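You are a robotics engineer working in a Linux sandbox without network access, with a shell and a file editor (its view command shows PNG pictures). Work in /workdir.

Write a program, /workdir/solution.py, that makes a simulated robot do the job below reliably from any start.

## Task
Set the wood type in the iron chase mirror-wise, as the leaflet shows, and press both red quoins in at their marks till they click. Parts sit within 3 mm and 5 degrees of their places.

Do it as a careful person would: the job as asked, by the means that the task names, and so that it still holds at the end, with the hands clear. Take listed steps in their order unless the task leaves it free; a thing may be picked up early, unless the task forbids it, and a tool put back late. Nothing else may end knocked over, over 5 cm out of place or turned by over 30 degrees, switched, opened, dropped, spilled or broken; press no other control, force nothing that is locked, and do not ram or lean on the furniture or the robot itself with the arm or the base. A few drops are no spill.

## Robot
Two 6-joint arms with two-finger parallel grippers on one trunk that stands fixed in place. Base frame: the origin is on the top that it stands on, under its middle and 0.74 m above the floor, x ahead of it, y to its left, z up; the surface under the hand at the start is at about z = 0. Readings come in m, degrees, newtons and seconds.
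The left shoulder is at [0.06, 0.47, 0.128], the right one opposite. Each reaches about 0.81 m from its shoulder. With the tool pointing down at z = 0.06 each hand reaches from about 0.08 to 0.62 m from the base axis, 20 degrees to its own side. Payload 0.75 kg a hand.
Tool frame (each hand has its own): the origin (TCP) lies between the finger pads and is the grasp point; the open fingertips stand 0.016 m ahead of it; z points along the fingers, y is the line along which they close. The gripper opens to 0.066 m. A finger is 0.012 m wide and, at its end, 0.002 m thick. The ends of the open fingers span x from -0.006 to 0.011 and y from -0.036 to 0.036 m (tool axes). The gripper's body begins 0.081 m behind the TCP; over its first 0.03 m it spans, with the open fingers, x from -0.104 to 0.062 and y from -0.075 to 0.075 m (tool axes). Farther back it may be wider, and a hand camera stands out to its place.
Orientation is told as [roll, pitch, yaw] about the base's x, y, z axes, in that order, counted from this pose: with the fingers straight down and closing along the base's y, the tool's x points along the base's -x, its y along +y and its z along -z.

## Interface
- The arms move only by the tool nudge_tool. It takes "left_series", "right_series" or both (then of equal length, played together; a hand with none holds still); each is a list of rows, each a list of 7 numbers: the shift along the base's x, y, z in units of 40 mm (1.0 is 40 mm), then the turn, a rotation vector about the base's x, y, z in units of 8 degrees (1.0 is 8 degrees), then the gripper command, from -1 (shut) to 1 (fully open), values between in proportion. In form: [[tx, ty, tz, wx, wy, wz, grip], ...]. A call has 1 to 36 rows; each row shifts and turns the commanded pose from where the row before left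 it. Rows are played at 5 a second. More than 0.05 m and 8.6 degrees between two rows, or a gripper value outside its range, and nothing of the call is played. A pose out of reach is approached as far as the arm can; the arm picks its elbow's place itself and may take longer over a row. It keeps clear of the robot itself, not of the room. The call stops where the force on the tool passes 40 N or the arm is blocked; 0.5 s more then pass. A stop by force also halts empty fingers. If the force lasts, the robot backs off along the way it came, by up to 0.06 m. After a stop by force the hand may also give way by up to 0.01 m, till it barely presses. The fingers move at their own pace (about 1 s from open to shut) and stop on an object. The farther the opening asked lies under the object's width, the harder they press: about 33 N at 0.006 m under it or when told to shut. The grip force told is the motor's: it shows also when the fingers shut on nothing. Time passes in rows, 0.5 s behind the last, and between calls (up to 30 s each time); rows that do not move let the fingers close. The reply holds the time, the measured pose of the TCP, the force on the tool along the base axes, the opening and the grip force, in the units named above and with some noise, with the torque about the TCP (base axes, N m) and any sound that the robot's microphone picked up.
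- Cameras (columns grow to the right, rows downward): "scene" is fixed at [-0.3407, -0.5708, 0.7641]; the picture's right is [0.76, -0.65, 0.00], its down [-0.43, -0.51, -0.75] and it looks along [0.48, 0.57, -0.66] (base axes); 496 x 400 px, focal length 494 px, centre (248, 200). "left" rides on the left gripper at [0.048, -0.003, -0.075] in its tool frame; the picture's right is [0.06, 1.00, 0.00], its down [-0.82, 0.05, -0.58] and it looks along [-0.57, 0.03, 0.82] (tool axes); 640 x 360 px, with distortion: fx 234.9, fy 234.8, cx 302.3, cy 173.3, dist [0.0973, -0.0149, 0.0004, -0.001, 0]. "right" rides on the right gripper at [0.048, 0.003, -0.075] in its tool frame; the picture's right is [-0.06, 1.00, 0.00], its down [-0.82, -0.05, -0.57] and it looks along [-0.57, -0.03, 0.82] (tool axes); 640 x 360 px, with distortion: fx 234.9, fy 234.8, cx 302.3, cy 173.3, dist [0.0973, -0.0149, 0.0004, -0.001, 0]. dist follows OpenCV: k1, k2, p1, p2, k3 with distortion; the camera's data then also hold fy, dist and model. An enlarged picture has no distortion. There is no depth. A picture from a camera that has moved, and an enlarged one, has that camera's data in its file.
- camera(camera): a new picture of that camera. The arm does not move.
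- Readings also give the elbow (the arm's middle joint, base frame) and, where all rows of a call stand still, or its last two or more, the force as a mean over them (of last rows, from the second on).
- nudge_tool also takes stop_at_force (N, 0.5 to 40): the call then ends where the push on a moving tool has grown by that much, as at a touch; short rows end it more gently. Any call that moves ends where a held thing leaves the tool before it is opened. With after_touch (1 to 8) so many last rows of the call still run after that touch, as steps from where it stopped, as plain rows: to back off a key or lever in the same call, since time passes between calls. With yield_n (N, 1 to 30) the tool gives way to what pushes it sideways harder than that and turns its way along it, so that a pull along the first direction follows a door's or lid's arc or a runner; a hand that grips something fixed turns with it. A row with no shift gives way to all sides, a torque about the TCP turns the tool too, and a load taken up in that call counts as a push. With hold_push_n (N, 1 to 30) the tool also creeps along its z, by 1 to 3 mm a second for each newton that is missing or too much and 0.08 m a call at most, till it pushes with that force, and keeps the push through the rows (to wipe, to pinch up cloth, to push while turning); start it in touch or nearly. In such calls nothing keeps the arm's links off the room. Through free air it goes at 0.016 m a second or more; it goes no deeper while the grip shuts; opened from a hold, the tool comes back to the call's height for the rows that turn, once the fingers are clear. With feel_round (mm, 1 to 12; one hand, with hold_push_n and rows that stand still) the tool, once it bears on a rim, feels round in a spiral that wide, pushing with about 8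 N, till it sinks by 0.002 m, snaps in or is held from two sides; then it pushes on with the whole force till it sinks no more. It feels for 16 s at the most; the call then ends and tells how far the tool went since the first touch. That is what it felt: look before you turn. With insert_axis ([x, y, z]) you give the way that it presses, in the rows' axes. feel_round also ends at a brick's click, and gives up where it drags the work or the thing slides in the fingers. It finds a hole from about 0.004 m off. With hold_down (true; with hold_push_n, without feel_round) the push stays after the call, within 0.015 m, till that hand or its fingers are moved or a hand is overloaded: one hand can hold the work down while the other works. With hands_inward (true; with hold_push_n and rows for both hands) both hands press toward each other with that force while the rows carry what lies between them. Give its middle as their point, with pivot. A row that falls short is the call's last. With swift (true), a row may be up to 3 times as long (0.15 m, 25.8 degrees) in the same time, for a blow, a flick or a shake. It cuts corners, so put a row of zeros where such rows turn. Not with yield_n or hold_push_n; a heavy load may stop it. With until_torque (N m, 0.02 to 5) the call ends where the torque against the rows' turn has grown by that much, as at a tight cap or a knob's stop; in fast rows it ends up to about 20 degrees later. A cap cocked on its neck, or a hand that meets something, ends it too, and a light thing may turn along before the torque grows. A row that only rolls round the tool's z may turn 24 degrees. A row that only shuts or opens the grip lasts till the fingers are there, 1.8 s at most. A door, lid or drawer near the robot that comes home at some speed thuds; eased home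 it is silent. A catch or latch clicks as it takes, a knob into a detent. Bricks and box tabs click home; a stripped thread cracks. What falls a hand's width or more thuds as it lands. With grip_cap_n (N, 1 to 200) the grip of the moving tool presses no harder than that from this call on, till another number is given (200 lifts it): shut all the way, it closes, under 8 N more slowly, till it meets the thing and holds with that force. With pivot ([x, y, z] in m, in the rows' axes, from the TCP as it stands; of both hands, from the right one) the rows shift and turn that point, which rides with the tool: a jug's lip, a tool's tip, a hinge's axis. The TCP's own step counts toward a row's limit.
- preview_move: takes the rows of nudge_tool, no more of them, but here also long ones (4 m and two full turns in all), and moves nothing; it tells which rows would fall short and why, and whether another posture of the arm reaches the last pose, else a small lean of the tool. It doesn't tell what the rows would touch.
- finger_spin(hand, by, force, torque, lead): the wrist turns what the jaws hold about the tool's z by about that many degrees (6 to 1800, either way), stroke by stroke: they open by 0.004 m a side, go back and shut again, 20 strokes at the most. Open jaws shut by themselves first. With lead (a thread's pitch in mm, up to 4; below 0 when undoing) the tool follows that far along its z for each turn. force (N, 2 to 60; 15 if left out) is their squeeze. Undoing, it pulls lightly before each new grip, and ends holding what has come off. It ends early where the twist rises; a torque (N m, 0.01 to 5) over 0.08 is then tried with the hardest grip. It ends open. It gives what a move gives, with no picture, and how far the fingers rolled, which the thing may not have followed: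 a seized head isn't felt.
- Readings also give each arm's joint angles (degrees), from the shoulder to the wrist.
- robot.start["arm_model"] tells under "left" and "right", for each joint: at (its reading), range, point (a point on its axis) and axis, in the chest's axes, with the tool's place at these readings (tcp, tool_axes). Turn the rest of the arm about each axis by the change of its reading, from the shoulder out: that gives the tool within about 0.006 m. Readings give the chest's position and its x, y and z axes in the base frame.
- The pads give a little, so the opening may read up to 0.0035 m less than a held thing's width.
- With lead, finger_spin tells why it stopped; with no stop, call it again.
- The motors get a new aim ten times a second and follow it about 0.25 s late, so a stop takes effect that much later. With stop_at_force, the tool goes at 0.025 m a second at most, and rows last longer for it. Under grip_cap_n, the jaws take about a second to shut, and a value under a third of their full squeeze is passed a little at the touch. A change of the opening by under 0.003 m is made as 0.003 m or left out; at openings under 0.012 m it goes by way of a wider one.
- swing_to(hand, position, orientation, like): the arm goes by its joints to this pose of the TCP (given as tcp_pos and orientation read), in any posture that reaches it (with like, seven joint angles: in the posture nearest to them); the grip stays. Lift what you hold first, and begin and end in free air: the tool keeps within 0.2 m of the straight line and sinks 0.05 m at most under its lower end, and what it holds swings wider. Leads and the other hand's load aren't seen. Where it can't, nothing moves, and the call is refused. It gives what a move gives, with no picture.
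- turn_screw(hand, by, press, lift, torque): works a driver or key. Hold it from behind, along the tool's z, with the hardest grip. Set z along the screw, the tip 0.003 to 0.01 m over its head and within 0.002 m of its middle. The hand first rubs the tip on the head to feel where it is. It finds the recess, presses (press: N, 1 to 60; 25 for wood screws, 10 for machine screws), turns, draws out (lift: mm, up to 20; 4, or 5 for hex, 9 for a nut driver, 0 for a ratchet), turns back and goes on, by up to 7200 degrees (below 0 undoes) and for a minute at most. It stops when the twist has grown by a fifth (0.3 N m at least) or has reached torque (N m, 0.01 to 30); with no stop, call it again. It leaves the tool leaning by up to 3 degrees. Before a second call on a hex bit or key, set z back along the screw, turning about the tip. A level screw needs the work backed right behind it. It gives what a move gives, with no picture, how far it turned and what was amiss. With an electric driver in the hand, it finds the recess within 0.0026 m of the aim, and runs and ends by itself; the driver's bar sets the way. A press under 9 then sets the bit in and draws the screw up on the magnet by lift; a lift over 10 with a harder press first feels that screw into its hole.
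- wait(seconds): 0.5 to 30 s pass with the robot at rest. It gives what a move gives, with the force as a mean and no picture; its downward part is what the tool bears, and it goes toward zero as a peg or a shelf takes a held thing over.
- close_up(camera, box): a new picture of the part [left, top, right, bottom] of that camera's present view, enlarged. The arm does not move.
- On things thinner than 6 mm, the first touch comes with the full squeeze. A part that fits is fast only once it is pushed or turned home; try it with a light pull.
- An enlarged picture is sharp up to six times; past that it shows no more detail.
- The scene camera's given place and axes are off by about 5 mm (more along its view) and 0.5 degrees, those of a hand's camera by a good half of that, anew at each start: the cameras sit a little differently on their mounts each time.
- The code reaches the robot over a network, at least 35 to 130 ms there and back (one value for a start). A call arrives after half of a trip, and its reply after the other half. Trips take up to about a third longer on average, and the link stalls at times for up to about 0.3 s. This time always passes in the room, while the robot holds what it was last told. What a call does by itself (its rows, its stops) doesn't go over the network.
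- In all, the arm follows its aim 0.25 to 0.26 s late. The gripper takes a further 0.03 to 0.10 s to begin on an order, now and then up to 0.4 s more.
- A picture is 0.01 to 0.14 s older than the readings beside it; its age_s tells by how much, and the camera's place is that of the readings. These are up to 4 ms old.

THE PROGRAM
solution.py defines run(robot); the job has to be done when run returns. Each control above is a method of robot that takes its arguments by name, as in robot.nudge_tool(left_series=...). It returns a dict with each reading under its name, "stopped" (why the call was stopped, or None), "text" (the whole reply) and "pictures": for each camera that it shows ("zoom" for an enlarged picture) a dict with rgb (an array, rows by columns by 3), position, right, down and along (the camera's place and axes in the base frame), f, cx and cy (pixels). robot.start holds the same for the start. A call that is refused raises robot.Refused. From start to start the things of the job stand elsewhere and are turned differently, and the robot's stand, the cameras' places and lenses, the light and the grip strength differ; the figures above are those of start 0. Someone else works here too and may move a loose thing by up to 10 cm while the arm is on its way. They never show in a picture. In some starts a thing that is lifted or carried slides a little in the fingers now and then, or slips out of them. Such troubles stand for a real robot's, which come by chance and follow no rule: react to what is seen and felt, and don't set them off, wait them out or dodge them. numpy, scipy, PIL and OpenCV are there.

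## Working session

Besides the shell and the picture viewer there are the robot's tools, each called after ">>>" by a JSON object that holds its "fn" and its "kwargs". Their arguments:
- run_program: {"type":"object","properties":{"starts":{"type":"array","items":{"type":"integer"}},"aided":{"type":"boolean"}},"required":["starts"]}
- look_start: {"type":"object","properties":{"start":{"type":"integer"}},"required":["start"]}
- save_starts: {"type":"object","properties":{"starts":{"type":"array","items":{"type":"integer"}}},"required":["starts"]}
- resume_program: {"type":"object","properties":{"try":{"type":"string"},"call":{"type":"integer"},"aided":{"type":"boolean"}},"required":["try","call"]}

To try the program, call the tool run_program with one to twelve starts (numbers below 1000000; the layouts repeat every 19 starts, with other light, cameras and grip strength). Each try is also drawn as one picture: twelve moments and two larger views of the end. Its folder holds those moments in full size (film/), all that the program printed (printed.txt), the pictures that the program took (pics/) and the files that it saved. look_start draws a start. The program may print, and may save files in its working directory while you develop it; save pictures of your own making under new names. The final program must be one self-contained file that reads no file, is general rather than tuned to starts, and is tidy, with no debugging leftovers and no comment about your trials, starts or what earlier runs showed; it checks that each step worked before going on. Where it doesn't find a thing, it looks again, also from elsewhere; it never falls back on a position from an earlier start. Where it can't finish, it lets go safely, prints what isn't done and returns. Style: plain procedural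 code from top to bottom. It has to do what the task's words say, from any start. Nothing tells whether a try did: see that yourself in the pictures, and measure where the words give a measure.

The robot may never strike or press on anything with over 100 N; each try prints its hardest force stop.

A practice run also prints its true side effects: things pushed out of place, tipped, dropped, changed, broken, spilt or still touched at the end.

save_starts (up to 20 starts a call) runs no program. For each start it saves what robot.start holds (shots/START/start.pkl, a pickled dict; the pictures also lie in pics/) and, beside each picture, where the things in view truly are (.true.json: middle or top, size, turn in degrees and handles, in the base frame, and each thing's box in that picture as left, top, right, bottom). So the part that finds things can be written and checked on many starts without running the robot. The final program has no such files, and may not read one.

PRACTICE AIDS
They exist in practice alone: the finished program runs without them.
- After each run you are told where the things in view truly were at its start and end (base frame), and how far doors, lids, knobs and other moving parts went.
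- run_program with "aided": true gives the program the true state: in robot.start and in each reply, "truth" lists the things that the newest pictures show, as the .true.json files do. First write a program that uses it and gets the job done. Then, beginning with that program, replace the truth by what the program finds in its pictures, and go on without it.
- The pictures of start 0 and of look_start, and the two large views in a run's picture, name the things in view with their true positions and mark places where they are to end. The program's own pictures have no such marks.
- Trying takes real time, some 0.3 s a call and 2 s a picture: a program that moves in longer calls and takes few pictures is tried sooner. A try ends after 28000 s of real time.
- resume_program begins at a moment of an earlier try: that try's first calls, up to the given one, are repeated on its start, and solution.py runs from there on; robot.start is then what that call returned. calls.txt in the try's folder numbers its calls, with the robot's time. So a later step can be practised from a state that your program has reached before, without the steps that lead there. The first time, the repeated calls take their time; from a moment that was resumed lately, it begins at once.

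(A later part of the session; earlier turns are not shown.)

```bash
cd /workdir; cat src/c_see.py src/d_chase.py
```

```text
# ---------------------------------------------------------------- pictures

# One finger of the shut hand: a pointed prism, and the bow behind it.
FINGER = ([(4.97, 0, 0), (4.97, 1.94, 0), (-4.97, 0, 0), (-4.97, 1.94, 0),
           (16.8, 6, 60), (16.8, 28.9, 60), (-31.9, 7.6, 75), (-31.9, 35.7, 75)],
          [(16, 5.5, 54), (16, 24, 54), (26, 7, 61), (26, 24, 61), (27, 8, 74), (27, 24, 74),
           (18, 8, 84), (18, 30, 84), (-30, 8, 80), (-30, 30, 80)])
FINGER_EDGES = np.array([[(4.97, 1.84, 0), (13.1, 20.46, 41.35)], [(-4.97, -0.1, 0), (-28.77, 6.6, 66.35)],
                         [(4.97, -0.1, 0), (-4.97, -0.1, 0)]])


def told_camera(picture):
    T = shift(*np.array(picture['position']) * 1000)
    T[:3, :3] = Rotation.from_matrix(np.array([picture[k] for k in ('right', 'down', 'along')]).T).as_matrix()
    return T


def project(view, points):
    """Pixels of points that are given in the camera's frame."""
    depth = np.maximum(points[..., 2], 1.0)
    x, y = points[..., 0] / depth, points[..., 1] / depth
    k1, k2, p1, p2 = view.dist[:4]
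    r = np.minimum(x * x + y * y, 4.0)
    swell = 1 + k1 * r + k2 * r * r
    x, y = x * swell + 2 * p1 * x * y + p2 * (r + 2 * x * x), y * swell + p1 * (r + 2 * y * y) + 2 * p2 * x * y
    return np.stack([x, y], -1) * view.focal + view.centre


def finger_mask(view, arm):
    mask = np.zeros(view.rgb.shape[:2], np.uint8)
    margin = int(1.6 * view.focal[0] / 100) + 1
    for side in (1, -1):
        for hull in FINGER:
            corners = (np.array(hull) + Y * arm.width / 2) * (1, side, 1)
            lines = corners[:, None] + np.linspace(0, 1, 12)[:, None, None, None] * (corners - corners[:, None])
            pixels = project(view, apply(inv(arm.mount), lines.reshape(-1, 3)))
            cv2.fillConvexPoly(mask, cv2.convexHull(pixels.clip(-5000, 5000).astype(np.int32)), 1)
    return cv2.dilate(mask, cv2.getStructuringElement(cv2.MORPH_ELLIPSE, (2 * margin + 1,) * 2)) > 0


def new_view(arm, picture):
    """A picture with its camera; one that is enlarged more than twice is shrunk to that."""
    shrink = min(1.0, 480 / picture['f'])
    rgb = cv2.resize(picture['rgb'], None, fx=shrink, fy=shrink, interpolation=cv2.INTER_AREA)
    view = Record(rgb=rgb, dist=picture.get('dist', (0, 0, 0, 0)), arm=arm,
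                  focal=np.array([picture['f'], picture.get('fy', picture['f'])]) * shrink,
                  centre=np.array([picture['cx'], picture['cy']]) * shrink - 0.5)
    view.q = joints_for(arm, told_camera(picture) @ inv(arm.told_mount) @ inv(TIPS))
    view.hand = hand_at(arm, view.q)
    view.camera = view.hand @ arm.mount
    view.smooth = cv2.GaussianBlur(rgb.astype(np.float32), (0, 0), 0.7)
    view.covered = finger_mask(view, arm)
    return view


def look(arm, around=None):
    """A picture from the hand's camera, enlarged round these points if any are given."""
    if around is None:
        view = arm.lens = new_view(arm, arm.robot.camera(camera=arm.name)['pictures'][arm.name])
    else:
        pixels = project(arm.lens, apply(inv(arm.hand @ arm.mount), around))
        size = np.array(arm.lens.rgb.shape[1::-1])
        half = size / 2 * np.clip((np.ptp(pixels, axis=0) / size).max(), 1 / 4, 1)
        middle = np.clip((pixels.min(0) + pixels.max(0)) / 2, half, size - half)
        box = [float(v) for v in (*middle - half, *middle + half)]
        view = new_view(arm, arm.robot.close_up(camera=arm.name, box=box)['pictures']['zoom'])
    arm.q, arm.hand = view.q, view.hand
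    return view


# ---------------------------------------------------------------- edge models
# A model has a bevel, solids (convex, as planes) that hide things, and marks: points on its edges,
# each with the edge's direction and the normals of the two faces that meet there.
# Where it gleams, the rim of its upper face shows more clearly than its outline.

TRUENESS = 0.2          # how far a model's edges may be from the true ones


def rect(x0, x1, y0, y1):
    return [(x0, y0), (x1, y0), (x1, y1), (x0, y1)]


def new_model(solids, marks, bevel=0, gleams=False, **more):
    return Record(solids=solids, marks=marks, bevel=bevel, gleams=gleams, **more)


def moved(T, solid):
    normals = solid[:, :3] @ T[:3, :3].T
    return np.c_[normals, solid[:, 3] + normals @ T[:3, 3]]


def prism(outline, low, high, T=np.eye(4)):
    """A solid from an anticlockwise outline, with its upper, lower and upright edges."""
    outline = np.array(outline, float)
    side = np.roll(outline, -1, 0) - outline
    normals = np.c_[side[:, 1], -side[:, 0], 0 * side[:, 0]] / np.linalg.norm(side, axis=1)[:, None]
    foot, top = (np.c_[outline, np.full(len(outline), z)] for z in (low, high))
    up = np.tile(Z, (len(outline), 1))
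    solid = np.r_[np.c_[normals, (normals * foot).sum(1)], [(0, 0, 1, high), (0, 0, -1, -low)]]
    edges = np.array([np.stack([top, np.roll(top, -1, 0), normals, up], 1),
                      np.stack([foot, np.roll(foot, -1, 0), normals, -up], 1),
                      np.stack([foot, top, normals, np.roll(normals, 1, 0)], 1)]) @ T[:3, :3].T
    edges[:, :, :2] += T[:3, 3]
    return moved(T, solid), edges


def marks_on(edges, step):
    marks = []
    for start, end, one, other in edges:
        length = np.linalg.norm(end - start)
        count = max(1, round(length / step))
        marks += [(start + (k + 0.5) / count * (end - start), (end - start) / length, one, other)
                  for k in range(count)]
    return np.array(marks)


def hidden(points, eye, solids):
    result = np.zeros(len(points), bool)
    for solid in solids:
        here = points @ solid[:, :3].T - solid[:, 3] + 0.1
        there = solid[:, :3] @ eye - solid[:, 3] + 0.1
        crossing = here / np.where(here == there, 1, here - there)
        enters = np.where((here > 0) & (there <= 0), crossing, 0).max(1)
        leaves = np.where((here <= 0) & (there > 0), crossing, 1).min(1)
        result |= (enters < leaves) & ~((here > 0) & (there > 0)).any(1)
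    return result


def in_sight(view, points):
    """Which points (base frame) fall into the picture, clear of the fingers."""
    local = apply(inv(view.camera), points)
    pixels = project(view, local)
    inside = ((local[..., 2] > 20) & (np.hypot(local[..., 0], local[..., 1]) < 1.6 * local[..., 2])
              & (pixels > 3).all(-1) & (pixels < np.array(view.rgb.shape[1::-1]) - 4).all(-1))
    u, v = pixels[inside].astype(int).T
    inside[inside] = ~view.covered[v, u]
    return inside


def visible_marks(view, model, T, others=()):
    """The marks that the view shows, each moved to where the eye sees its bevelled edge."""
    eye = apply(inv(T), view.camera[:3, 3])
    marks = model.marks[in_sight(view, apply(T, model.marks[:, 0]))]
    toward = (eye - marks[:, 0]) / np.linalg.norm(eye - marks[:, 0], axis=1)[:, None]
    facing = (toward[:, None] * marks[:, 2:]).sum(2)
    shown = ((facing.max(1) > 0.05) & ~hidden(marks[:, 0], eye, model.solids)
             & ~hidden(apply(T, marks[:, 0]), view.camera[:3, 3], others))
    share = np.where(facing.min(1) > 0, 0.5, abs(facing[:, 0]) > abs(facing[:, 1]))
    upward = marks[:, 2:] @ T[2, :3] * model.gleams
    share = np.where(upward.max(1) > 0.7, upward.argmax(1), share)[:, None]
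    marks[:, 0] -= model.bevel * (share * marks[:, 2] + (1 - share) * marks[:, 3])
    return marks[shown]


def across(view, T, marks):
    """The marks' pixels and the directions across their edges in the picture."""
    local = inv(view.camera) @ T
    pixels = project(view, apply(local, marks[:, 0]))
    along = project(view, apply(local, marks[:, 0] + 0.1 * marks[:, 1])) - pixels
    return pixels, along[:, ::-1] * (1, -1) / (np.linalg.norm(along, axis=1)[:, None] + 1e-9)


def nearby_edges(view, pixels, normals, reach):
    """The four strongest edges across each pixel: how far off they lie, and how sure they are."""
    steps = np.arange(-reach - 1.5, reach + 1.6, 0.5)
    profile = 0
    for aside in (-2, -1, 0, 1, 2):
        at = ((pixels + aside * normals[:, ::-1] * (-1, 1))[:, None] + steps[:, None] * normals[:, None])
        profile += cv2.remap(view.smooth, at.astype(np.float32), None, cv2.INTER_LINEAR,
                             borderMode=cv2.BORDER_REPLICATE) / 5
    slope = np.linalg.norm(profile[:, 2:] - profile[:, :-2], axis=2) / 3 ** 0.5
    before, here, after = slope[:, :-2], slope[:, 1:-1], slope[:, 2:]
    place = steps[2:-2] + 0.25 * (after - before) / np.maximum(2 * here - after - before, 1e-6)
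    power = np.where((here > before) & (here >= after), here / (1 + 0.02 * profile[:, 2:-2].mean(2)), 0)
    best = np.argsort(-power, 1)[:, :4]
    return np.take_along_axis(place, best, 1), np.clip((np.take_along_axis(power, best, 1) - 1) / 3, 0, 1)


def fit(view, model, guess, spread, reaches=(8, 4, 2), others=(), start=None):
    """Lays the model's edges on the picture's, from a guess that may be off by the spread.

    Gives the pose, the share of the visible marks that found an edge, and the number of those.
    """
    z = np.zeros(spread.shape[1]) if start is None else start
    for reach in reaches:
        T = guess @ twist(spread @ z)
        marks = visible_marks(view, model, T, others)
        if len(marks) < 6:
            return Record(pose=T, share=0.0, hits=0.0, strain=0.0, marks=marks)
        pixels, normals = across(view, T, marks)
        places, power = nearby_edges(view, pixels, normals, reach)

        def drift(pose):
            return ((project(view, apply(inv(view.camera) @ pose, marks[:, 0])) - pixels) * normals).sum(1)

        J = np.stack([drift(T @ twist(0.01 * column)) * 100 for column in spread.T], 1)
        scale = view.focal[0] / np.linalg.norm(apply(T, marks[:, 0]) - view.camera[:3, 3], axis=1).mean()
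        for sigma in np.geomspace(0.6 * reach, max(0.5, 0.15 * reach, TRUENESS * scale), 6):
            gaps = places - drift(guess @ twist(spread @ z))[:, None]
            likely = power * np.exp(-0.5 * (gaps / sigma) ** 2)
            weights = likely / (likely.sum(1, keepdims=True) + 0.2) / (4 * sigma ** 2)
            z = z + np.linalg.solve(J.T @ (J * weights.sum(1)[:, None]) + np.eye(len(z)),
                                    J.T @ (weights * gaps).sum(1) - z)
    hit = likely.max(1)
    return Record(pose=guess @ twist(spread @ z), share=hit.mean(), hits=hit.sum(), strain=z @ z,
                  marks=marks, hit=hit)


def edge_maps(image, blur):
    """For eight directions: how near each pixel is to an edge that runs across that direction."""
    image = np.log(cv2.GaussianBlur(image.astype(np.float32), (0, 0), 1.0) + 25)
    slopes = np.array([cv2.Sobel(image, -1, 1, 0), cv2.Sobel(image, -1, 0, 1)]) / 8
    gx, gy = np.take_along_axis(slopes, (slopes ** 2).sum(0).argmax(2)[None, ..., None], 3)[..., 0]
    power, angle = np.clip((np.hypot(gx, gy) - 0.02) / 0.06, 0, 1), np.arctan2(gy, gx)
    disc = cv2.getStructuringElement(cv2.MORPH_ELLIPSE, (2 * int(blur / 2) + 1,) * 2)
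    return np.array([cv2.GaussianBlur(cv2.dilate(power * np.cos(angle - k * np.pi / 8) ** 16, disc), (0, 0), 0.6 * blur)
                     for k in range(8)])


def direction_index(normals):
    return np.round(np.arctan2(normals[..., 1], normals[..., 0]) / np.pi * 8).astype(int) % 8


def search(view, model, guess, spread, blur=6, others=()):
    """Like fit, for a rough guess: tries thousands of poses and fits the most promising ones."""
    marks = visible_marks(view, model, guess, others)
    marks = marks[::max(1, len(marks) // 150)]
    if len(marks) < 6:
        return fit(view, model, guess, spread, others=others)
    maps = np.where(view.covered, 0.15, edge_maps(view.rgb, blur))
    maps = np.pad(maps, ((0, 0), (1, 1), (1, 1)), constant_values=0.15)
    draws = np.random.default_rng(0).normal(size=(4000, spread.shape[1])) * 1.1
    steps = draws @ spread.T
    points = np.einsum('kij,nj->kni', Rotation.from_rotvec(steps[:, 3:]).as_matrix(), marks[:, 0]) + steps[:, None, :3]
    pixels = project(view, apply(inv(view.camera) @ guess, points)) + 1.5
    u, v = pixels.clip(0, np.array(maps.shape[:0:-1]) - 1).astype(int).transpose(2, 0, 1)
    scores = maps[direction_index(across(view, guess, marks)[1]), v, u].mean(1)
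    fits = [fit(view, model, guess, spread, (2 * blur, 8, 4, 2), others, draws[k]) for k in np.argsort(-scores)[:6]]
    return max(fits, key=lambda found: found.hits - 0.3 * len(found.marks) - found.strain)


def from_above(view, box, height, step):
    """The picture laid flat on the level plane at this height, and where it shows that plane."""
    x, y = np.meshgrid(np.arange(box[0], box[1], step), np.arange(box[2], box[3], step))
    points = np.stack([x, y, np.full(x.shape, height)], -1)
    pixels = project(view, apply(inv(view.camera), points)).astype(np.float32)
    return cv2.remap(view.smooth, pixels, None, cv2.INTER_LINEAR), in_sight(view, points)


# ---------------------------------------------------------------- the chase

FLOOR = 12.0                    # its floor above the table
DEPTH, BREADTH, WALL = 61.2, 86.45, 10.0        # half its inside, and the height of its walls
LUG_END, LUG_HEIGHT, MARK = -52.5, 6.7, 45.1


def chase_model():
    solids = [prism(outline, -1, WALL)[0] for outline in (
        rect(DEPTH, 77.5, -102.65, 102.65), rect(-77.5, -DEPTH - 1.6, -102.65, 102.65),
        rect(-77.5, 77.5, BREADTH, 102.65), rect(-77.5, 77.5, -102.65, -BREADTH))]
    inner = prism(rect(-DEPTH, DEPTH, -BREADTH, BREADTH), 0, WALL)[1]
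    inner[:, :, 2] *= -1
    inner[0, 3, :2, 0] -= 1.6
    outer = prism(rect(-77.5, 77.5, -102.65, 102.65), 0, WALL)[1]
    for edges in (inner, outer):
        edges[1, :, 3] = edges[1, :, 2]
    plate, rim = prism(rect(-82.5, 82.5, -120, 120), -FLOOR, 0)
    solids.append(plate)
    edges = [*inner[:2], *outer[:2], *rim[:2]]
    for y in (-71.3, -18.8, 18.8, 71.3):
        lug, corners = prism(rect(-DEPTH, LUG_END, y - 3.8, y + 3.8), 0, LUG_HEIGHT)
        solids.append(lug)
        edges.append(corners[1, :3])
    for y in (-45.35, 45.35):
        edges.append(prism([(-74.1, y + 5.33), (-74.1, y - 5.33), (-64.5, y)], WALL - 1, WALL + 0.1)[1][0])
    return new_model(solids, marks_on(np.concatenate(edges), 3))


CHASE = chase_model()
REST = (5, 280, 150)
STATIONS = ((-12, 170, 45), (6, 170, 45), (42, 170, 45), (24, 170, -45), (54, 170, -45), (90, 170, -45),
            (78, 290, -90), (84, 320, -90), (72, 350, 0), (54, 380, -90), (48, 470, -90), (42, 470, -90),
            (42, 470, 45), (42, 470, 90), (24, 380, 0), (6, 380, 45), (12, 320, 0), (-10, 380, -90))


def upright(x, y, z, yaw):
    return shift(x, y, z) @ turn(Z * yaw)


def station(arm, bearing, radius, height, roll=0):
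    """A hand pose in the arm's own terms: degrees toward the middle, distance, height, degrees of roll."""
    angle = -arm.side * bearing * DEG
    return upright(arm.shoulder[0] + radius * np.cos(angle), arm.shoulder[1] + radius * np.sin(angle),
                   height, angle + np.pi + arm.side * roll * DEG)


def calibrate_camera(arm):
    """Finds how the camera sits on the hand, from the outline of the fingers."""
    for bearing in (5, -15, 25):
        move(arm, station(arm, bearing, 280, 150))
        view = look(arm)
        view.covered[:] = False
        edges = [((start + Y * arm.width / 2) * (1, side, 1), (end + Y * arm.width / 2) * (1, side, 1), Z, X)
                 for side in (1, -1) for start, end in FINGER_EDGES]
        fingers = new_model([], marks_on(edges, 0.7))
        found = search(view, fingers, view.hand, carried(arm.mount, sigmas(2.5, 2.5, 3, 0.6, 0.6, 0.6)))
        if found.share > 0.8:
            arm.mount = inv(found.pose) @ view.camera
            return
    raise Trouble('the %s camera does not show its fingers' % arm.name)


def spot_chase(view):
    """The likeliest pose of the chase in a wide view: a dark frame on a lighter table."""
    box, step = (120, 480, -330, 330), 4
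    image, seen = from_above(view, box, FLOOR + WALL, step)
    if seen.sum() < 2000:
        return 0, None
    dark = np.clip(1.4 - 2 * image.mean(2) / np.percentile(image[seen], 65), -0.5, 0.7) * seen
    x, y = np.meshgrid(*[np.arange(-42, 43) * step] * 2)
    best = (0, None)
    for yaw in np.arange(-28, 29, 4) * DEG:
        along, aside = x * np.cos(yaw) + y * np.sin(yaw), y * np.cos(yaw) - x * np.sin(yaw)
        outside = np.maximum(abs(along) - DEPTH, abs(aside) - BREADTH)
        frame = (abs(outside - 8) < 8) * 1.0 - (abs(outside - 44) < 8) * 0.7
        scores = cv2.filter2D(dark, -1, frame, borderType=cv2.BORDER_CONSTANT)
        row, column = np.unravel_index(scores.argmax(), scores.shape)
        if scores.max() > best[0]:
            best = scores.max(), upright(box[0] + column * step, box[2] + row * step, FLOOR, yaw)
    return best


def sight_chase(job, view, guess, doubt):
    """Fits the chase in a view whose own pose may be off by doubt (mm), and learns from that."""
    spread = carried(inv(guess) @ view.hand, sigmas(1, 1, 1, 0.25, 0.25, 0.25) * doubt)
    found = search(view, CHASE, guess, spread)
    if found.share < 0.6 or len(found.marks) < 250:
        return False
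    if not job.sightings:
        job.chase = upright(*found.pose[:2, 3], FLOOR, heading(found.pose))
    job.sightings.append((view.arm, view.q, inv(view.hand) @ found.pose))
    solve_offsets(job)
    return True


def find_chase(job):
    spots = sorted(((*spot_chase(view), view) for view in job.views), key=lambda spot: -spot[0])
    return any(score > 0 and sight_chase(job, view, guess, 9) for score, guess, view in spots[:6])


def solve_offsets(job):
    """The errors of the joint readings and the chase's pose that best explain all sightings of it."""
    def misses(x):
        chase = upright(x[0], x[1], FLOOR, x[2] * DEG)
        result = []
        for arm, q, seen in job.sightings:
            offset = x[3:9] if arm.side > 0 else x[9:]
            hand = tool_at(arm, q + offset * DEG) @ TIPS
            result.append(untwist(inv(hand) @ chase @ inv(seen)) / np.diag(sigmas(0.6, 0.6, 0.6, 0.2, 0.2, 0.2)))
        return np.array(result)

    x = np.r_[job.chase[:2, 3], heading(job.chase) / DEG, job.arms[0].offset / DEG, job.arms[1].offset / DEG]
    prior = np.diag(np.r_[0, 0, 0, np.full(12, 1 / 1.5 ** 2)])
    for trust in (1e4, 1e2, 12, 12):
        miss = misses(x)
        J = np.stack([(misses(x + 0.01 * unit) - miss).ravel() * 100 for unit in np.eye(len(x))], 1)
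        weights = np.repeat(1 / (1 + (miss ** 2).sum(1) / trust), 6)
        x -= np.linalg.solve(J.T @ (J * weights[:, None]) + prior, J.T @ (weights * miss.ravel()) + prior @ x)
    job.chase = upright(x[0], x[1], FLOOR, x[2] * DEG)
    for arm, offset in zip(job.arms, (x[3:9], x[9:])):
        arm.offset = offset * DEG
        arm.hand = hand_at(arm, arm.q)
    for view in job.views:
        view.hand = hand_at(view.arm, view.q)
        view.camera = view.hand @ view.arm.mount


def calibrate_arm(job, arm):
    """Looks at the chase from several sides to learn how the joint readings err."""
    line = job.chase[:3, 3] - arm.shoulder
    distance, bearing = np.hypot(*line[:2]), -arm.side * np.arctan2(line[1], line[0]) / DEG
    count = 0
    for short, aside, height, roll in ((60, 0, 170, 0), (170, 8, 160, -25), (90, -8, 130, 45), (30, 3, 120, 110),
                                       (20, 0, 110, -100), (0, 0, 90, -25), (110, 0, 120, 10), (40, 5, 140, -50)):
        hand = station(arm, bearing + aside, min(distance - short, 530), height, roll)
        line = hand[:3, 3] - job.chase[:3, 3]
        lean = np.cross(Z, line / np.linalg.norm(line)) * 0.6
        hand[:3, :3] = turn(lean)[:3, :3] @ hand[:3, :3]
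        if within_reach(arm, hand):
            move(arm, hand)
            count += sight_chase(job, look(arm), job.chase, 3 if count else 11)
    move(arm, station(arm, *REST))
    if count < 3:
        raise Trouble('the %s camera does not make out the chase' % arm.name)


def survey(arm, aside=0):
    """Wide views that together show the arm's half of the table."""
    views = []
    for bearing, radius, roll in STATIONS:
        move(arm, station(arm, bearing + aside, radius, 180, roll), 200)
        views.append(look(arm))
    move(arm, station(arm, *REST))
    return views
```

```bash
cd /workdir; cat src/e_parts.py
```

```text
# ---------------------------------------------------------------- the parts

# Each letter's block width, then the loops of its raised face as seen from above, in tenths of a mm.
LETTERS = {
    '&': (35.7, '94 181 48 199 18 201 -12 199 -42 192 -60 184 -80 169 -98 139 -101 119 -100 99 -94 80 -78 55 '
                '-33 19 -62 -31 -87 -4 -118 19 -164 -29 -143 -46 -125 -63 -102 -100 -159 -197 -47 -198 -33 -177 '
                '-13 -189 15 -199 40 -202 70 -201 99 -194 134 -173 158 -136 165 -87 162 -57 150 -24 136 -3 117 14 '
                '91 31 122 89 128 118 121 152 110 169',
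          '53 -34 62 -61 64 -96 61 -121 55 -134 38 -143 23 -144 5 -134 -2 -123',
          '10 145 22 138 23 127 16 103 0 75 -12 91 -16 106 -16 121 -12 136 0 145'),
    'E': (21.7, '94 200 94 -200 -94 -200 -94 -125 0 -125 0 -36 -88 -36 -88 42 0 42 0 123 -92 123 -92 200'),
    'I': (13.8, '55 200 55 -200 -55 -200 -55 200'),
    'K': (30.0, '136 200 136 -200 30 -200 30 -10 -30 -200 -136 -200 -70 15 -132 200 -30 200 30 30 30 200'),
    'N': (32.4, '-148 201 -30 201 -30 10 23 201 148 201 148 -201 30 -201 30 -3 -28 -201 -148 -201'),
    'O': (30.9, '0 201 -42 199 -71 191 -99 178 -114 166 -127 150 -138 122 -141 87 -141 -87 -138 -122 -127 -150 '
                '-114 -166 -99 -178 -71 -191 -42 -199 0 -201 42 -199 71 -191 99 -178 114 -166 127 -150 138 -122 '
                '141 -87 141 87 138 122 127 150 114 166 99 178 71 191 42 199',
          '0 128 14 125 22 117 26 105 26 -105 22 -117 14 -125 0 -128 -14 -125 -22 -117 -26 -105 -26 105 -22 117 '
          '-14 125'),
    'P': (27.9, '125 201 125 -201 23 -201 23 -42 -35 -42 -60 -37 -83 -28 -102 -12 -116 14 -124 48 -126 83 -121 123 '
                '-113 147 -101 169 -82 185 -59 195 -20 201',
          '23 127 23 31 -3 33 -16 40 -20 49 -23 74 -21 104 -15 118 -8 124'),
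    'R': (29.5, '134 201 134 -201 23 -201 23 -18 -1 -20 -11 -23 -18 -37 -18 -201 -125 -201 -125 -38 -121 -23 '
                '-110 -5 -91 9 -110 24 -120 35 -128 53 -133 93 -130 123 -125 148 -117 166 -108 178 -91 190 -63 199 '
                '-38 201',
          '23 126 23 53 -9 54 -17 59 -24 73 -25 98 -21 118 -12 126'),
    'S': (26.3, '20 201 -15 200 -40 197 -76 181 -88 171 -101 150 -110 126 -114 84 -17 84 -17 113 -8 125 1 128 11 127 '
                '20 123 25 114 23 99 13 83 -68 16 -93 -9 -109 -34 -116 -58 -118 -83 -114 -118 -102 -156 -75 -185 '
                '-52 -195 -33 -200 17 -200 52 -194 75 -184 100 -160 112 -133 116 -113 117 -50 23 -50 22 -106 18 -120 '
                '10 -126 -5 -128 -14 -125 -23 -108 -22 -88 -13 -59 8 -37 85 26 108 58 116 87 116 117 104 155 95 167 '
                '77 184 45 197'),
    'T': (24.8, '-110 201 110 201 110 124 50 124 50 -201 -50 -201 -50 124 -110 124')}
BEVEL, TYPE_LENGTH, SHOULDER, TYPE_HEIGHT = 0.6, 42.0, 20.0, 23.0


def new_kind(name, colour, size, solids, marks, half_turns, bevel=BEVEL):
    """A kind of part; it looks the same after a half turn about each of the given axes."""
    half = np.array(size) / 2
    middle = shift(z=half[2])
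    outline = rect(-half[0], half[0], -half[1], half[1])
    return new_model(solids, marks, bevel, colour == 'grey', name=name, colour=colour, size=np.array(size),
                     middle=middle, box=prism(outline, 0, size[2])[0],
                     corners=np.array([(x, y, z) for x, y in outline for z in (0, size[2])]),
                     turns=[np.eye(4)] + [middle @ turn(axis * np.pi) @ inv(middle) for axis in half_turns])


def plain_kind(name, colour, width, length, height):
    solid, edges = prism(rect(-width / 2, width / 2, -length / 2, length / 2), 0, height)
    return new_kind(name, colour, (width, length, height), [solid], marks_on(np.concatenate(edges), 1), (Z, X, Y))


def letter_kind(letter):
    width, *loops = LETTERS[letter]
    loops = [np.array(loop.split(), float).reshape(-1, 2) / 10 for loop in loops]
    face = np.concatenate([prism(loop, 0, TYPE_HEIGHT + BEVEL)[1][0] for loop in loops])
    face[:, 2] = Z
    hull = cv2.approxPolyDP(cv2.convexHull(loops[0].astype(np.float32)), 0.3, True)[:, 0]
    body = plain_kind(letter, 'wood', width, TYPE_LENGTH, SHOULDER)
    return new_kind('letter ' + letter, 'wood', (width, TYPE_LENGTH, TYPE_HEIGHT),
                    body.solids + [prism(hull, SHOULDER, TYPE_HEIGHT)[0]], np.r_[body.marks, marks_on(face, 1)],
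                    [Z] * (letter in 'IO'))


def quoin_kind():
    profile = [(-6.4, 0), (6.4, 0), (8, 6), (8, 21), (7, 22), (-7, 22), (-8, 21), (-8, 6)]
    solid, edges = prism(profile, -22, 22, turn(X * np.pi / 2))
    return new_kind('quoin', 'red', (16, 44, 22), [solid], marks_on(np.concatenate(edges), 1), [Z], 0)


TYPE = {letter: letter_kind(letter) for letter in LETTERS}
WIDE, NARROW = (plain_kind(name + ' spacer', 'grey', width, TYPE_LENGTH, 16)
                for name, width in (('wide', 25.5), ('narrow', 16.2)))
THIN, THICK = (plain_kind(name + ' reglet', 'wood', 171.8, width, 16) for name, width in (('thin', 8), ('thick', 13)))
QUOIN = quoin_kind()
KINDS = [*TYPE.values(), WIDE, NARROW, THIN, THICK, QUOIN]

# The forme as the leaflet shows it from above: each row from left to right, and the reglet below it.
ROWS = (([TYPE['&'], WIDE, *(TYPE[letter] for letter in 'STOP')], THIN),
        ([NARROW, *(TYPE[letter] for letter in 'STNIRP')], THICK))
NEEDED = [kind for row, reglet in ROWS for kind in (*row, reglet)] + [QUOIN, QUOIN]


def middle_of(kind, pose):
    return (pose @ kind.middle)[:3, 3]


def grounded(kind, pose, level=0):
    """The pose moved up or down till the part touches this level."""
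    return shift(z=level - apply(pose, kind.corners)[:, 2].min()) @ pose


def ways_to_lie(kind, tumbled):
    """The part standing on the origin: upright, and on those other faces that come into question."""
    turns = [0 * Y] + [Y * np.pi / 2] * (tumbled or kind is QUOIN)
    if tumbled:
        turns += [X * np.pi / 2] + [Y * np.pi] * (len(kind.turns) < 4)
        turns += [-Y * np.pi / 2, -X * np.pi / 2] * (len(kind.turns) < 2)
    return [grounded(kind, turn(vector) @ inv(kind.middle)) for vector in turns]


def looseness(kind, pose, level, height, tilt, yaw):
    """How far a part's pose may be off, told in the base's axes about the part's middle."""
    return carried(inv(pose) @ shift(*middle_of(kind, pose)), sigmas(level, level, height, tilt, tilt, yaw))


def merit(found):
    return found.hits - 0.35 * len(found.marks) - found.strain


def fit_part(view, kind, guess, spread, others=(), reach=3.0):
    """Fits a part, seeking its edges up to reach (mm) from where they are guessed."""
    scale = view.focal[0] / np.linalg.norm(middle_of(kind, guess) - view.camera[:3, 3])
    found = fit(view, kind, guess, spread, np.geomspace(max(4, reach * scale), max(2, 0.6 * scale), 4).round(), others)
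    found.kind = kind
    return found


# ---------------------------------------------------------------- what else stands on the table

def column(radius, low, high, T):
    angles = np.arange(8) * np.pi / 4
    return prism(np.c_[np.cos(angles), np.sin(angles)] * radius * 1.05, low, high, T)[0]


def leaflet_model():
    sheet = turn(Y * 30 * DEG) @ turn(-Y * np.pi / 2) @ turn(-Z * np.pi / 2)
    edges = np.concatenate([prism(outline, -1, 0, sheet)[1][0] for outline in (
        rect(-210, 210, 0, 297), [(-196, 26), (-83, 13), (-74, 87), (-185, 99)],
        [(-61, 38), (54, 26), (61, 100), (-53, 112)], rect(73, 196, 22, 106))])
    tent = prism([(0, 0), (297, 0), (148, 257)], -210, 210, turn(X * np.pi / 2))[0]
    return new_model([], marks_on(edges, 4), tent=tent)


LEAFLET = leaflet_model()
TRUNK = [column(43, 0, 50, np.eye(4)), column(24, 0, 500, shift(z=24) @ turn(-Y * 14 * DEG))] + [
    column(radius, 0, height, shift(60, y)) for y in (470, -470) for radius, height in ((96, 22), (62, 170))]


def grown(solids, margin):
    return [solid + (0, 0, 0, margin) for solid in solids]


def find_leaflet(job):
    """Fits the leaflet, which stands behind the chase, in the views that show most of it."""
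    guess = upright(job.chase[0, 3] + 240, job.chase[1, 3], 0, 0)
    views = sorted(job.views, key=lambda view: -len(visible_marks(view, LEAFLET, guess)))
    best = max((search(view, LEAFLET, guess, sigmas(16, 35, 1.5, 0.2, 0.5, 6), 8) for view in views[:6]), key=merit)
    job.leaflet = (moved(best.pose, LEAFLET.tent) if best.share > 0.6
                   else prism(rect(-45, 300, -300, 300), 0, 260, guess)[0])
    return best


def solids_of(parts):
    return [moved(part.pose, part.kind.box) for part in parts]


def fixtures(job):
    return TRUNK + [job.leaflet] + [moved(job.chase, solid) for solid in CHASE.solids]


# ---------------------------------------------------------------- finding the parts

PLANE = 12          # the height at which pictures are laid flat, above what the parts lie on


def bare(view, points, solids):
    """Which of these points the view shows with none of the solids before or behind them."""
    eye = view.camera[:3, 3]
    return ~hidden(eye + (points - eye) * (eye[2] / (eye[2] - points[:, 2:])), eye, solids)


def patches(view, known):
    """What a view shows that is neither bare table nor one of the known solids."""
    eye = view.camera[:3, 3]
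    box = (max(eye[0] - 260, -34), min(eye[0] + 260, 640), max(eye[1] - 260, -660), min(eye[1] + 260, 660))
    image, seen = from_above(view, box, PLANE, 1)
    if seen.sum() < 5000:
        return []
    inner = cv2.erode(seen.astype(np.uint8), np.ones((9, 9))) > 0
    image = np.log(image + 8)
    image -= np.median(image[seen], axis=0)
    light = image.mean(2)
    masks = {'warm': seen & (image[..., 0] - image[..., 2] > 0.26) & (light > -1.7),
             'grey': inner & (np.hypot(cv2.Sobel(light, -1, 1, 0), cv2.Sobel(light, -1, 0, 1)) > 0.25)}
    result = []
    for colour, mask in masks.items():
        points = np.c_[box[0] + columns, box[2] + rows, np.full(len(rows), PLANE)]
        free = bare(view, points, known)
        mask[rows[~free], columns[~free]] = False
        count, labels = cv2.connectedComponents(cv2.dilate(mask.astype(np.uint8), np.ones((9, 9))))
        for label in range(1, count):
            own = free & (labels[rows, columns] == label)
            if own.sum() < 60 or np.ptp(points[own], axis=0).max() > (100 if colour == 'grey' else 260):
                continue
            red, green, blue = image[rows[own], columns[own]].mean(0)
            cut = (~inner[labels == label]).mean()
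            result.append(Record(view=view, points=points[own],
                                 colour=colour if colour == 'grey' else 'red' if red + blue > 2 * green + 0.35 else 'wood',
                                 rank=np.hypot(*(points[own].mean(0) - eye)[:2]) + 150 * (cut > 0) + 400 * cut
                                 + 1000 * (colour == 'grey')))
    return result


def match(view, kinds, points, level=0, tumbled=False, others=()):
    """The kind and pose of a part, lying on this level, that fits best round the given points."""
    eye, middle = view.camera[:3, 3], np.round(points.mean(0))
    spots = cv2.convexHull(np.round((points - middle)[:, :2] / 2).astype(np.int32) + 100)
    spots = 2 * (np.argwhere(cv2.fillConvexPoly(np.zeros((200, 200), np.uint8), spots, 1))[:, ::-1] - 100)
    size = abs(spots).max() + 110
    image, seen = from_above(view, (middle[0] - size, middle[0] + size, middle[1] - size, middle[1] + size),
                             level + PLANE, 1)
    maps = np.where(seen, edge_maps(image, 2.5) - 0.4, 0)
    guesses = []
    for kind in kinds:
        sparse = Record(**{**vars(kind), 'marks': kind.marks[::3]})
        for rest in ways_to_lie(kind, tumbled):
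            tries = []
            for yaw in np.arange(0, 2 * np.pi, 6 / kind.size.max()):
                T = upright(middle[0], middle[1], level, yaw) @ rest
                marks = visible_marks(view, sparse, T)
                ends = apply(T, np.stack([marks[:, 0], marks[:, 0] + marks[:, 1]])) - eye
                flat = (eye + ends * (level + PLANE - eye[2]) / ends[..., 2:] - middle)[..., :2]
                u, v = (np.round(flat[0]).astype(int) + spots[:, None] + size).clip(0, 2 * size - 1).transpose(2, 0, 1)
                scores = maps[direction_index((flat[1] - flat[0])[:, ::-1] * (1, -1)), v, u].sum(1)
                tries.append((scores.max(), yaw, shift(*spots[scores.argmax()]) @ T))
            _, yaw, _ = best = max(tries, key=lambda one: one[0])
            reverse = max((one for one in tries if np.cos(one[1] - yaw) < 0), key=lambda one: one[0])
            guesses += [(score, kind, T) for score, _, T in (best, reverse)]
    results = sorted((fit_part(view, kind, T, looseness(kind, T, 2.5, 2, 0.5, 4), others)
                      for _, kind, T in sorted(guesses, key=lambda guess: -guess[0])[:10]), key=merit)
    results[-1].rivals = {found.kind.name: merit(results[-1]) - merit(found) for found in results}
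    results[-1].lead = merit(results[-1]) - merit(results[-2])
    return results[-1]


def convincing(view, found):
    """Whether a fit lies on enough edges and, for a spacer, on a light grey face."""
    if found.share < 0.55 or found.hits < 1.3 * found.kind.size[:2].sum():
        return False
    if found.kind.colour != 'grey':
        return True
    middle = middle_of(found.kind, found.pose)
    face, table = (np.log(np.median(image[seen], axis=0) + 8) if seen.any() else np.zeros(3) for image, seen in (
        from_above(view, (middle[0] - half, middle[0] + half, middle[1] - half, middle[1] + half), 16, half / 12)
        for half in (6, 60)))
    return (face - table).mean() > -0.35 and np.ptp(face - table) < 0.13


def find_parts(job, views, kinds=KINDS, tumbled=False):
    """Adds the parts that these views show and that are not yet known."""
    known, tried = grown(fixtures(job), 9), []
    for patch in sorted((patch for view in views for patch in patches(view, known)), key=lambda patch: patch.rank):
        while True:
            points = patch.points[bare(patch.view, patch.points, grown(solids_of(job.parts), 7))]
            if len(points) < max(60, 0.25 * len(patch.points)):
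                break
            long = np.ptp(points, axis=0).max() > 60
            choice = [kind for kind in kinds if kind.colour == patch.colour and (long or kind.size[0] < 60)]
            if not choice or sum(np.linalg.norm(spot - points.mean(0)) < 15 for spot in tried) > 2:
                break
            tried.append(points.mean(0))
            found = match(patch.view, choice, points, 0, tumbled, solids_of(job.parts))
            middle = middle_of(found.kind, found.pose)
            if not convincing(patch.view, found) or any((solid @ np.r_[middle, -1] < 4).all()
                                                        for solid in solids_of(job.parts)):
                break
            job.parts.append(Record(kind=found.kind, pose=grounded(found.kind, found.pose), rivals=found.rivals,
                                    sure=False, place=None))
```

```bash
cd /workdir; cat src/f_plan.py src/g_hand.py
```

```text
# ---------------------------------------------------------------- planning

HOVER = 45          # how far above its grip the hand comes and goes
TABLE = np.array([(0, 0, 1, 0.0)])
FINGER_POINTS = np.array([(x, y, z) for z in (0, 5, 10, 16, 23, 32, 45, 60)
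                          for x in np.linspace(-5 - 0.36 * z, 5 + 0.2 * z, 3) for y in (0.1 * z, 2 + 0.45 * z)]
                         + [(27, 24, 61), (-32, 36, 75), (18, 30, 84)])
BODY_POINTS = np.array([(x, y * side, z) for side in (1, -1) for x, y, z in (
    (62, 21, 79), (75, 21, 98), (75, 21, 140), (25, 75, 97), (-35, 75, 97), (25, 75, 130), (-35, 75, 130),
    (-72, 45, 97), (-108, 18, 97), (-108, 18, 135), (30, 35, 190), (-30, 35, 190), (30, 30, 250), (-30, 30, 250))])


def hand_points(opening):
    finger = FINGER_POINTS + Y * opening / 2
    return np.r_[finger, finger * (1, -1, 1), BODY_POINTS]


def part_points(kind):
    x, y = (np.linspace(-size / 2, size / 2, int(size / 12) + 2) for size in kind.size[:2])
    return np.stack(np.meshgrid(x, y, (0, kind.size[2])), -1).reshape(-1, 3)


def stacked(solids):
    return np.array([np.resize(solid, (10, 4)) for solid in solids])


def clearance(points, solids):
    """For each point, how far it is from the nearest of the stacked solids at least."""
    return (solids[..., :3] @ points.T - solids[..., 3:]).max(1).min(0)


def room_without(job, part):
    """The solids that the hand has to keep off while it deals with this part."""
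    return stacked(solids_of(other for other in job.parts if other is not part) + grown([job.leaflet], 8)
                   + [moved(job.chase, solid) for solid in CHASE.solids] + grown(TRUNK, 10))


def hand_room(hand, opening, room):
    points = apply(hand, hand_points(opening))
    body = len(BODY_POINTS)
    gaps = clearance(points, room)
    return min(gaps[:-body].min(), gaps[-body:].min() - 7, points[-body:, 2].min() - 7)


def trunk_room(hand, opening):
    return clearance(apply(hand, hand_points(opening)), stacked(TRUNK)).min()


def awkwardness(arm, hand):
    """How badly a pose suits the arm; infinite where it is out of reach."""
    q = joints_to(arm, shift(z=HOVER) @ hand)
    if np.any((q < LOWEST + 4 * DEG) | (q > HIGHEST - 5 * DEG)):
        return np.inf
    _, _, elbow, _, pitch, roll = q / DEG
    excess = np.array([(55 - elbow) / 12, (35 - pitch) / 12, (pitch - 105) / 8, (abs(roll) - 145) / 12,
                       np.arccos(min(hand[2, 2], 1)) / DEG / 22])
    return (excess.clip(0) ** 2).sum()


def cost_at(arm, hand, opening, room):
    cost = awkwardness(arm, hand)
    if cost == np.inf:
        return cost
    gap = hand_room(hand, opening, room)
    return cost + (max(0, 11 - gap) / 4) ** 2 if gap > 1 else np.inf


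def route(job, arm, goal):
    """The stops of a way through free air to the goal, drawn in and lifted as far as need be."""
    room = room_without(job, arm.load and arm.load.part)

    def gap(hand):
        gaps = [hand_room(hand, arm.opening if arm.load is None else arm.width, room)]
        if arm.load:
            points = apply(hand @ inv(arm.load.grip), part_points(arm.load.part.kind))
            gaps += [clearance(points, room).min(), points[:, 2].min()]
        return min(gaps)

    def drawn_in(hand, reach, lift):
        line = (hand[:3, 3] - arm.shoulder) * (1, 1, 0)
        radius = np.linalg.norm(line)
        return shift(*line * (np.clip(radius, 240, reach) / radius - 1) + Z * lift) @ hand

    enough = min(9, gap(arm.hand) - 1, gap(goal) - 1)
    best = (-np.inf, [goal])
    for detour in (None, (480, 25), (400, 25), (320, 25), (400, 80), (280, 80)):
        stops = [drawn_in(hand, *detour) for hand in (arm.hand, goal) if detour] + [goal]
        if all(within_reach(arm, stop) for stop in stops):
            hands = [hand_at(arm, q) for start, end in zip([arm.hand] + stops, stops)
                     for q in path(arm, start, end, 70)]
            least = min(gap(hand) if trunk_room(hand, arm.width) > 30 or apart(hand, goal)[0] < 90
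                        or apart(hand, arm.hand)[0] < 90 else 0 for hand in hands)
            if least >= enough:
                return stops
            best = max(best, (least, stops), key=lambda one: one[0])
    return best[1]


def travel(job, arm, goal):
    for other in job.arms:
        if other is not arm and apart(other.hand, station(other, *REST))[0] > 30:
            for stop in route(job, other, station(other, *REST)):
                move(other, stop, 200)
    for stop in route(job, arm, goal):
        move(arm, stop, 120 if arm.load else 200)


def allowed(arm, hand, opening):
    """Whether the robot, which keeps clear of itself, lets the hand go there."""
    if trunk_room(hand, opening) > 40:
        return True
    line = (hand[:3, 3] - arm.shoulder) * (1, 1, 0)
    stops = [shift(*line * (300 / np.linalg.norm(line) - 1) + Z * 90) @ hand, shift(z=HOVER) @ hand, hand]
    aims = [tool_at(arm, q) for start, end in zip([arm.hand] + stops, stops) for q in path(arm, start, end, 500)]
    rows = [row[:6] + [2 * opening / OPEN - 1] for row in rows_for(arm, aims, 10)]
    return 'short' not in arm.robot.preview_move(**{arm.name + '_series': rows})['text']


def span(kind, grip):
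    """The part's width between the jaws."""
    return abs(grip[:3, 1]) @ kind.size


def open_for(kind, grip):
    return min(span(kind, grip) + 14, OPEN)


def setting_grips(kind):
    """The grips (the hand in the part's frame) with which a part can go into the chase."""
    height = 14 if kind is QUOIN else 11 if kind is THICK else kind.size[2] / 2 - 0.5
    leans = (0, 10, -10) + (20, -20) * (kind is not QUOIN and kind is not THICK)
    return [shift(z=height + 0.04 * abs(lean)) @ turn(Z * yaw) @ turn(Y * lean * DEG)
            for yaw in (0, np.pi) for lean in leans]


def moving_grips(kind, pose):
    """The grips with which a part can be lifted from wherever it lies."""
    grips = []
    up = pose[2, :3]
    for jaws in np.r_[np.eye(3), -np.eye(3)]:
        if abs(jaws) @ kind.size < 50 and abs(jaws @ up) < 0.6:
            level = np.eye(4)
            level[:3, 0] = np.cross(jaws, up) / np.linalg.norm(np.cross(jaws, up))
            level[:3, 1:3] = np.c_[jaws, np.cross(level[:3, 0], jaws)]
            depth = abs(level[:3, 2]) @ kind.size / 2
            level[:3, 3] = kind.middle[:3, 3] + level[:3, 2] * max(depth - 13, 7.5 - depth, 0)
            grips += [level @ turn(Y * lean * DEG) for lean in (0, 15, -15, 27, -27, 38, -36, 47)]
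    return grips


def uprightness(kind, pose):
    """The part's pose, told in that one of its like-looking ways which stands most upright."""
    return max((pose @ half for half in kind.turns), key=lambda T: round(T[2, 2], 3))


def free_rests(job, kind, room, count, tumbled):
    """Poses on free table in which the part could be put down, with a cost for being cramped."""
    faces = ways_to_lie(kind, True)[:3 if tumbled else 1]
    points = part_points(kind)
    for _ in range(12 * count):
        x, y, yaw = job.dice.uniform(30, 480), job.dice.normal(0, 170), job.dice.uniform(-np.pi, np.pi)
        pose = upright(x, y, 0, yaw) @ faces[job.dice.integers(len(faces))]
        corners = apply(pose, points)
        gap = clearance(corners, room).min()
        if gap > 12 and corners[:, 0].min() > 0 and abs(y) < 450:
            yield pose, (max(0, 28 - gap) / 10) ** 2
            count -= 1
            if not count:
                return


def plan(job, part, slot):
    """The next step for a part: an arm, a grip, and a pose on the table unless it goes straight in."""
    kind = part.kind
    part.pose = uprightness(kind, part.pose)
    room = room_without(job, part)
    outside = stacked(grown([job.leaflet], 15) + grown(TRUNK, 32))
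    endings = []
    for arm in job.arms:
        for grip in setting_grips(kind):
            hand = job.chase @ slot.start @ grip
            cost = cost_at(arm, hand, span(kind, grip) + 5, outside) + awkwardness(arm, hand)
            endings += [(cost, arm, grip, half) for half in kind.turns[:2] if cost < np.inf]
    endings.sort(key=lambda ending: ending[0])

    def straight_in(pose, ask):
        best = Record(cost=np.inf)
        for cost, arm, grip, half in endings if pose[2, 2] > 0.98 else ():
            if cost < best.cost:
                hand, opening = pose @ half @ grip, open_for(kind, grip)
                cost += cost_at(arm, hand, opening, room)
                if cost < best.cost and (allowed(arm, hand, opening) if ask else trunk_room(hand, opening) > 32):
                    best = Record(cost=cost, arm=arm, grip=grip, half=half, rest=None)
        return best

    best = straight_in(part.pose, True)
    if best.cost < 6:
        return best
    picks = sorted(((cost_at(arm, part.pose @ grip, open_for(kind, grip), room), arm, grip)
                    for arm in job.arms for grip in moving_grips(kind, part.pose)), key=lambda pick: pick[0])
    picks = [(cost, arm, grip) for cost, arm, grip in picks
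             if cost < np.inf and allowed(arm, part.pose @ grip, open_for(kind, grip))]
    rests = [(cramp + 5 + min(straight_in(pose, False).cost, 40 - 15 * pose[2, 2] + abs(pose[1, 3]) / 40), pose)
             for pose, cramp in free_rests(job, kind, room, 350, part.pose[2, 2] < -0.5)]
    for ahead, pose in sorted(rests, key=lambda rest: rest[0]):
        for cost, arm, grip in picks:
            if cost + ahead >= best.cost:
                break
            put = way_down(arm, kind, grip, pose, room)
            if cost + ahead + put.cost < best.cost:
                best = Record(cost=cost + ahead + put.cost, arm=arm, grip=grip, half=np.eye(4), rest=put)
    if best.cost == np.inf:
        raise Trouble('no hand can get at the %s' % kind.name)
    return best


def way_down(arm, kind, grip, pose, room):
    """How to let go of a part so that it comes to lie in this pose; it may tip the last few degrees."""
    best = Record(cost=np.inf)
    lean = np.arctan2(-(pose @ grip)[2, 0], (pose @ grip)[2, 2]) / DEG
    if abs((pose @ grip)[2, 1]) > 0.1:
        return best
    for tip in (0, 8, 15) if abs(lean) > 30 else (0,):
        if -40 < lean - tip * np.sign(lean) < 52:
            release = grounded(kind, pose @ grip @ turn(-Y * tip * np.sign(lean) * DEG) @ inv(grip))
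            hand, opening = release @ grip, open_for(kind, grip)
            cost = cost_at(arm, hand, opening, room) + (tip / 10) ** 2
            if cost < best.cost and trunk_room(hand, opening) > 32:
                best = Record(cost=cost, pose=pose, release=release)
    return best


# ---------------------------------------------------------------- handling

def around(kind, pose, margin):
    return apply(pose, kind.corners + margin * np.sign(kind.corners - kind.middle[:3, 3]) * (1, 1, 0.3))


def in_the_way(job, part):
    """The solids that may hide a part."""
    return solids_of(other for other in job.parts if other is not part) + [moved(job.chase, solid)
                                                                          for solid in CHASE.solids]


def nearest_like(kind, pose, expected):
    return min((pose @ half for half in kind.turns), key=lambda T: apart(T, expected)[1])


def identify(job, arm, part):
    """Makes sure, from close by, what the part is and how it lies; returns its pose as this arm sees it."""
    find_parts(job, [look(arm)])
    kind, level = part.kind, apply(part.pose, part.kind.corners)[:, 2].min()
    view = look(arm, around(kind, part.pose, 16))
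    found = fit_part(view, kind, part.pose, looseness(kind, part.pose, 3, 2.5, 0.6, 3), in_the_way(job, part), 4)
    if not part.sure or not convincing(view, found) or found.share < 0.65:
        kinds = [other for other in KINDS if other.colour == kind.colour and (other.size[0] > 60) == (kind.size[0] > 60)]
        points = middle_of(kind, part.pose) + [x * part.pose[:3, 0] * max(1, kind.size[0] / 40) + y * part.pose[:3, 1]
                                               + z * part.pose[:3, 2] for x in (-9, 9) for y in (-9, 9) for z in (-9, 9)]
        again = match(view, kinds, points, level, kind is QUOIN, in_the_way(job, part))
        found = max(again, found, key=merit)
    note('identify', part, found, view)
    if not convincing(view, found):
        lose(job, part)
        raise Trouble('the %s is not where it was' % kind.name)
    seen = nearest_like(found.kind, found.pose, part.pose)
    distance, angle = apart(seen @ found.kind.middle, part.pose @ kind.middle)
    part.kind, part.pose, part.sure = found.kind, grounded(found.kind, seen, level), True
    if found.kind is not kind or distance > 9 or angle > 8 * DEG:
        raise Trouble('the %s lies otherwise than thought' % found.kind.name)
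    return seen


def lose(job, part):
    """Notes that a part has gone from its place, so that it is sought round there."""
    job.parts = [other for other in job.parts if other is not part]
    job.lost.append(Record(kind=part.kind, spot=middle_of(part.kind, part.pose)))


def check_grip(job, arm):
    """Measures how the held part sits between the fingers."""
    kind, grip = arm.load.part.kind, arm.load.grip
    if arm.width < span(kind, grip) - 4:
        raise Trouble('the %s has slipped out' % kind.name)
    long = kind.size[0] > 60
    view = look(arm, None if long else around(kind, arm.hand @ inv(grip), 8))
    spread = carried(grip, sigmas(1.5, 0.4, 0.15 if long else 1.5, 0.6, 1.5, 0.6))
    found = fit_part(view, kind, view.hand @ inv(grip), spread, reach=2.5)
    if found.share < 0.65:
        starts = [view.hand @ shift(x, 0, z) @ turn(Y * pitch * DEG) @ inv(grip)
                  for x in (-4, 0, 4) for z in ((0,) if long else (0, -4)) for pitch in range(-24, 25, 8)]
        other = max((fit_part(view, kind, T, 1.5 * spread) for T in starts), key=merit)
        found = other if merit(other) > merit(found) + 15 else found
    note('grip', arm.load.part, found, view)
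    if found.share < 0.42:
        raise Trouble('the %s cannot be made out in the hand' % kind.name)
    arm.load.grip = inv(found.pose) @ view.hand


def pick_up(job, arm, part, grip):
    kind = part.kind
    arm.opening = OPEN
    hover = shift(z=HOVER) @ part.pose @ grip
    lookout = shift(z=20) @ hover @ shift(x=50)
    long = kind.size[0] > 60 and cost_at(arm, shift(z=-30) @ lookout, OPEN, room_without(job, part)) < 30
    travel(job, arm, lookout if long else hover)
    count = len(job.parts)
    seen = identify(job, arm, part)
    if len(job.parts) > count and hand_room(seen @ grip, open_for(kind, grip), room_without(job, part)) < 1:
        raise Trouble('something has come to lie beside the %s' % kind.name)
    arm.opening = open_for(kind, grip)
    move(arm, shift(z=20) @ seen @ grip, 80)
    view = look(arm, around(kind, seen, 7) if kind.size[0] < 60 else None)
    found = fit_part(view, kind, seen, looseness(kind, seen, 1, 1, 0.3, 0.5), in_the_way(job, part), 2.5)
    note('second', part, found, view)
    if found.share < 0.45:
        raise Trouble('the %s is no longer below the hand' % kind.name)
    settle(arm, found.pose @ grip, 1.3, 50)
    grip = inv(found.pose) @ arm.hand
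    set_jaws(arm, 0)
    if abs(arm.width + 1 - span(kind, grip)) > 3:
        raise Trouble('the jaws have missed the %s' % kind.name)
    square = min((turn(vector * np.pi / 2) for vector in np.r_[[0 * X], np.eye(3)[[0, 2]], -np.eye(3)[[0, 2]], [2 * Z]]),
                 key=lambda T: -T[:3, 1] @ grip[:3, 1])[:3, 1]
    grip[:3, :3] = turn(np.cross(grip[:3, 1], square))[:3, :3] @ grip[:3, :3]
    grip[:3, 3] -= square * (square @ (grip - kind.middle)[:3, 3])
    arm.load = Record(part=part, grip=grip)
    move(arm, shift(z=HOVER) @ arm.hand, 60)
    check_grip(job, arm)


def let_go(arm, pose, gap):
    """Stops pressing, opens the jaws by this gap and rises from the part, which is left in this pose."""
    part = arm.load.part
    move(arm, arm.hand, 30, (0, 0, -0.3))
    set_jaws(arm, max(span(part.kind, arm.load.grip) + gap, 12.5))
    part.pose, arm.load = pose, None
    move(arm, shift(z=HOVER) @ arm.hand, 40)


def put_down(job, arm, rest):
    part = arm.load.part
    travel(job, arm, shift(z=HOVER) @ rest.release @ arm.load.grip)
    part.pose = arm.hand @ inv(arm.load.grip)
    find_parts(job, [look(arm)])
    if clearance(apply(rest.pose, part_points(part.kind)), room_without(job, part)).min() < 8:
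        raise Trouble('the place for the %s is taken' % part.kind.name)
    check_grip(job, arm)
    hand = rest.release @ arm.load.grip
    move(arm, shift(z=6) @ hand, 60)
    move(arm, shift(z=-1.5) @ hand, 20, (0, 0, -1.5))
    let_go(arm, shift(*(arm.hand - hand)[:2, 3]) @ rest.pose, 12)
```

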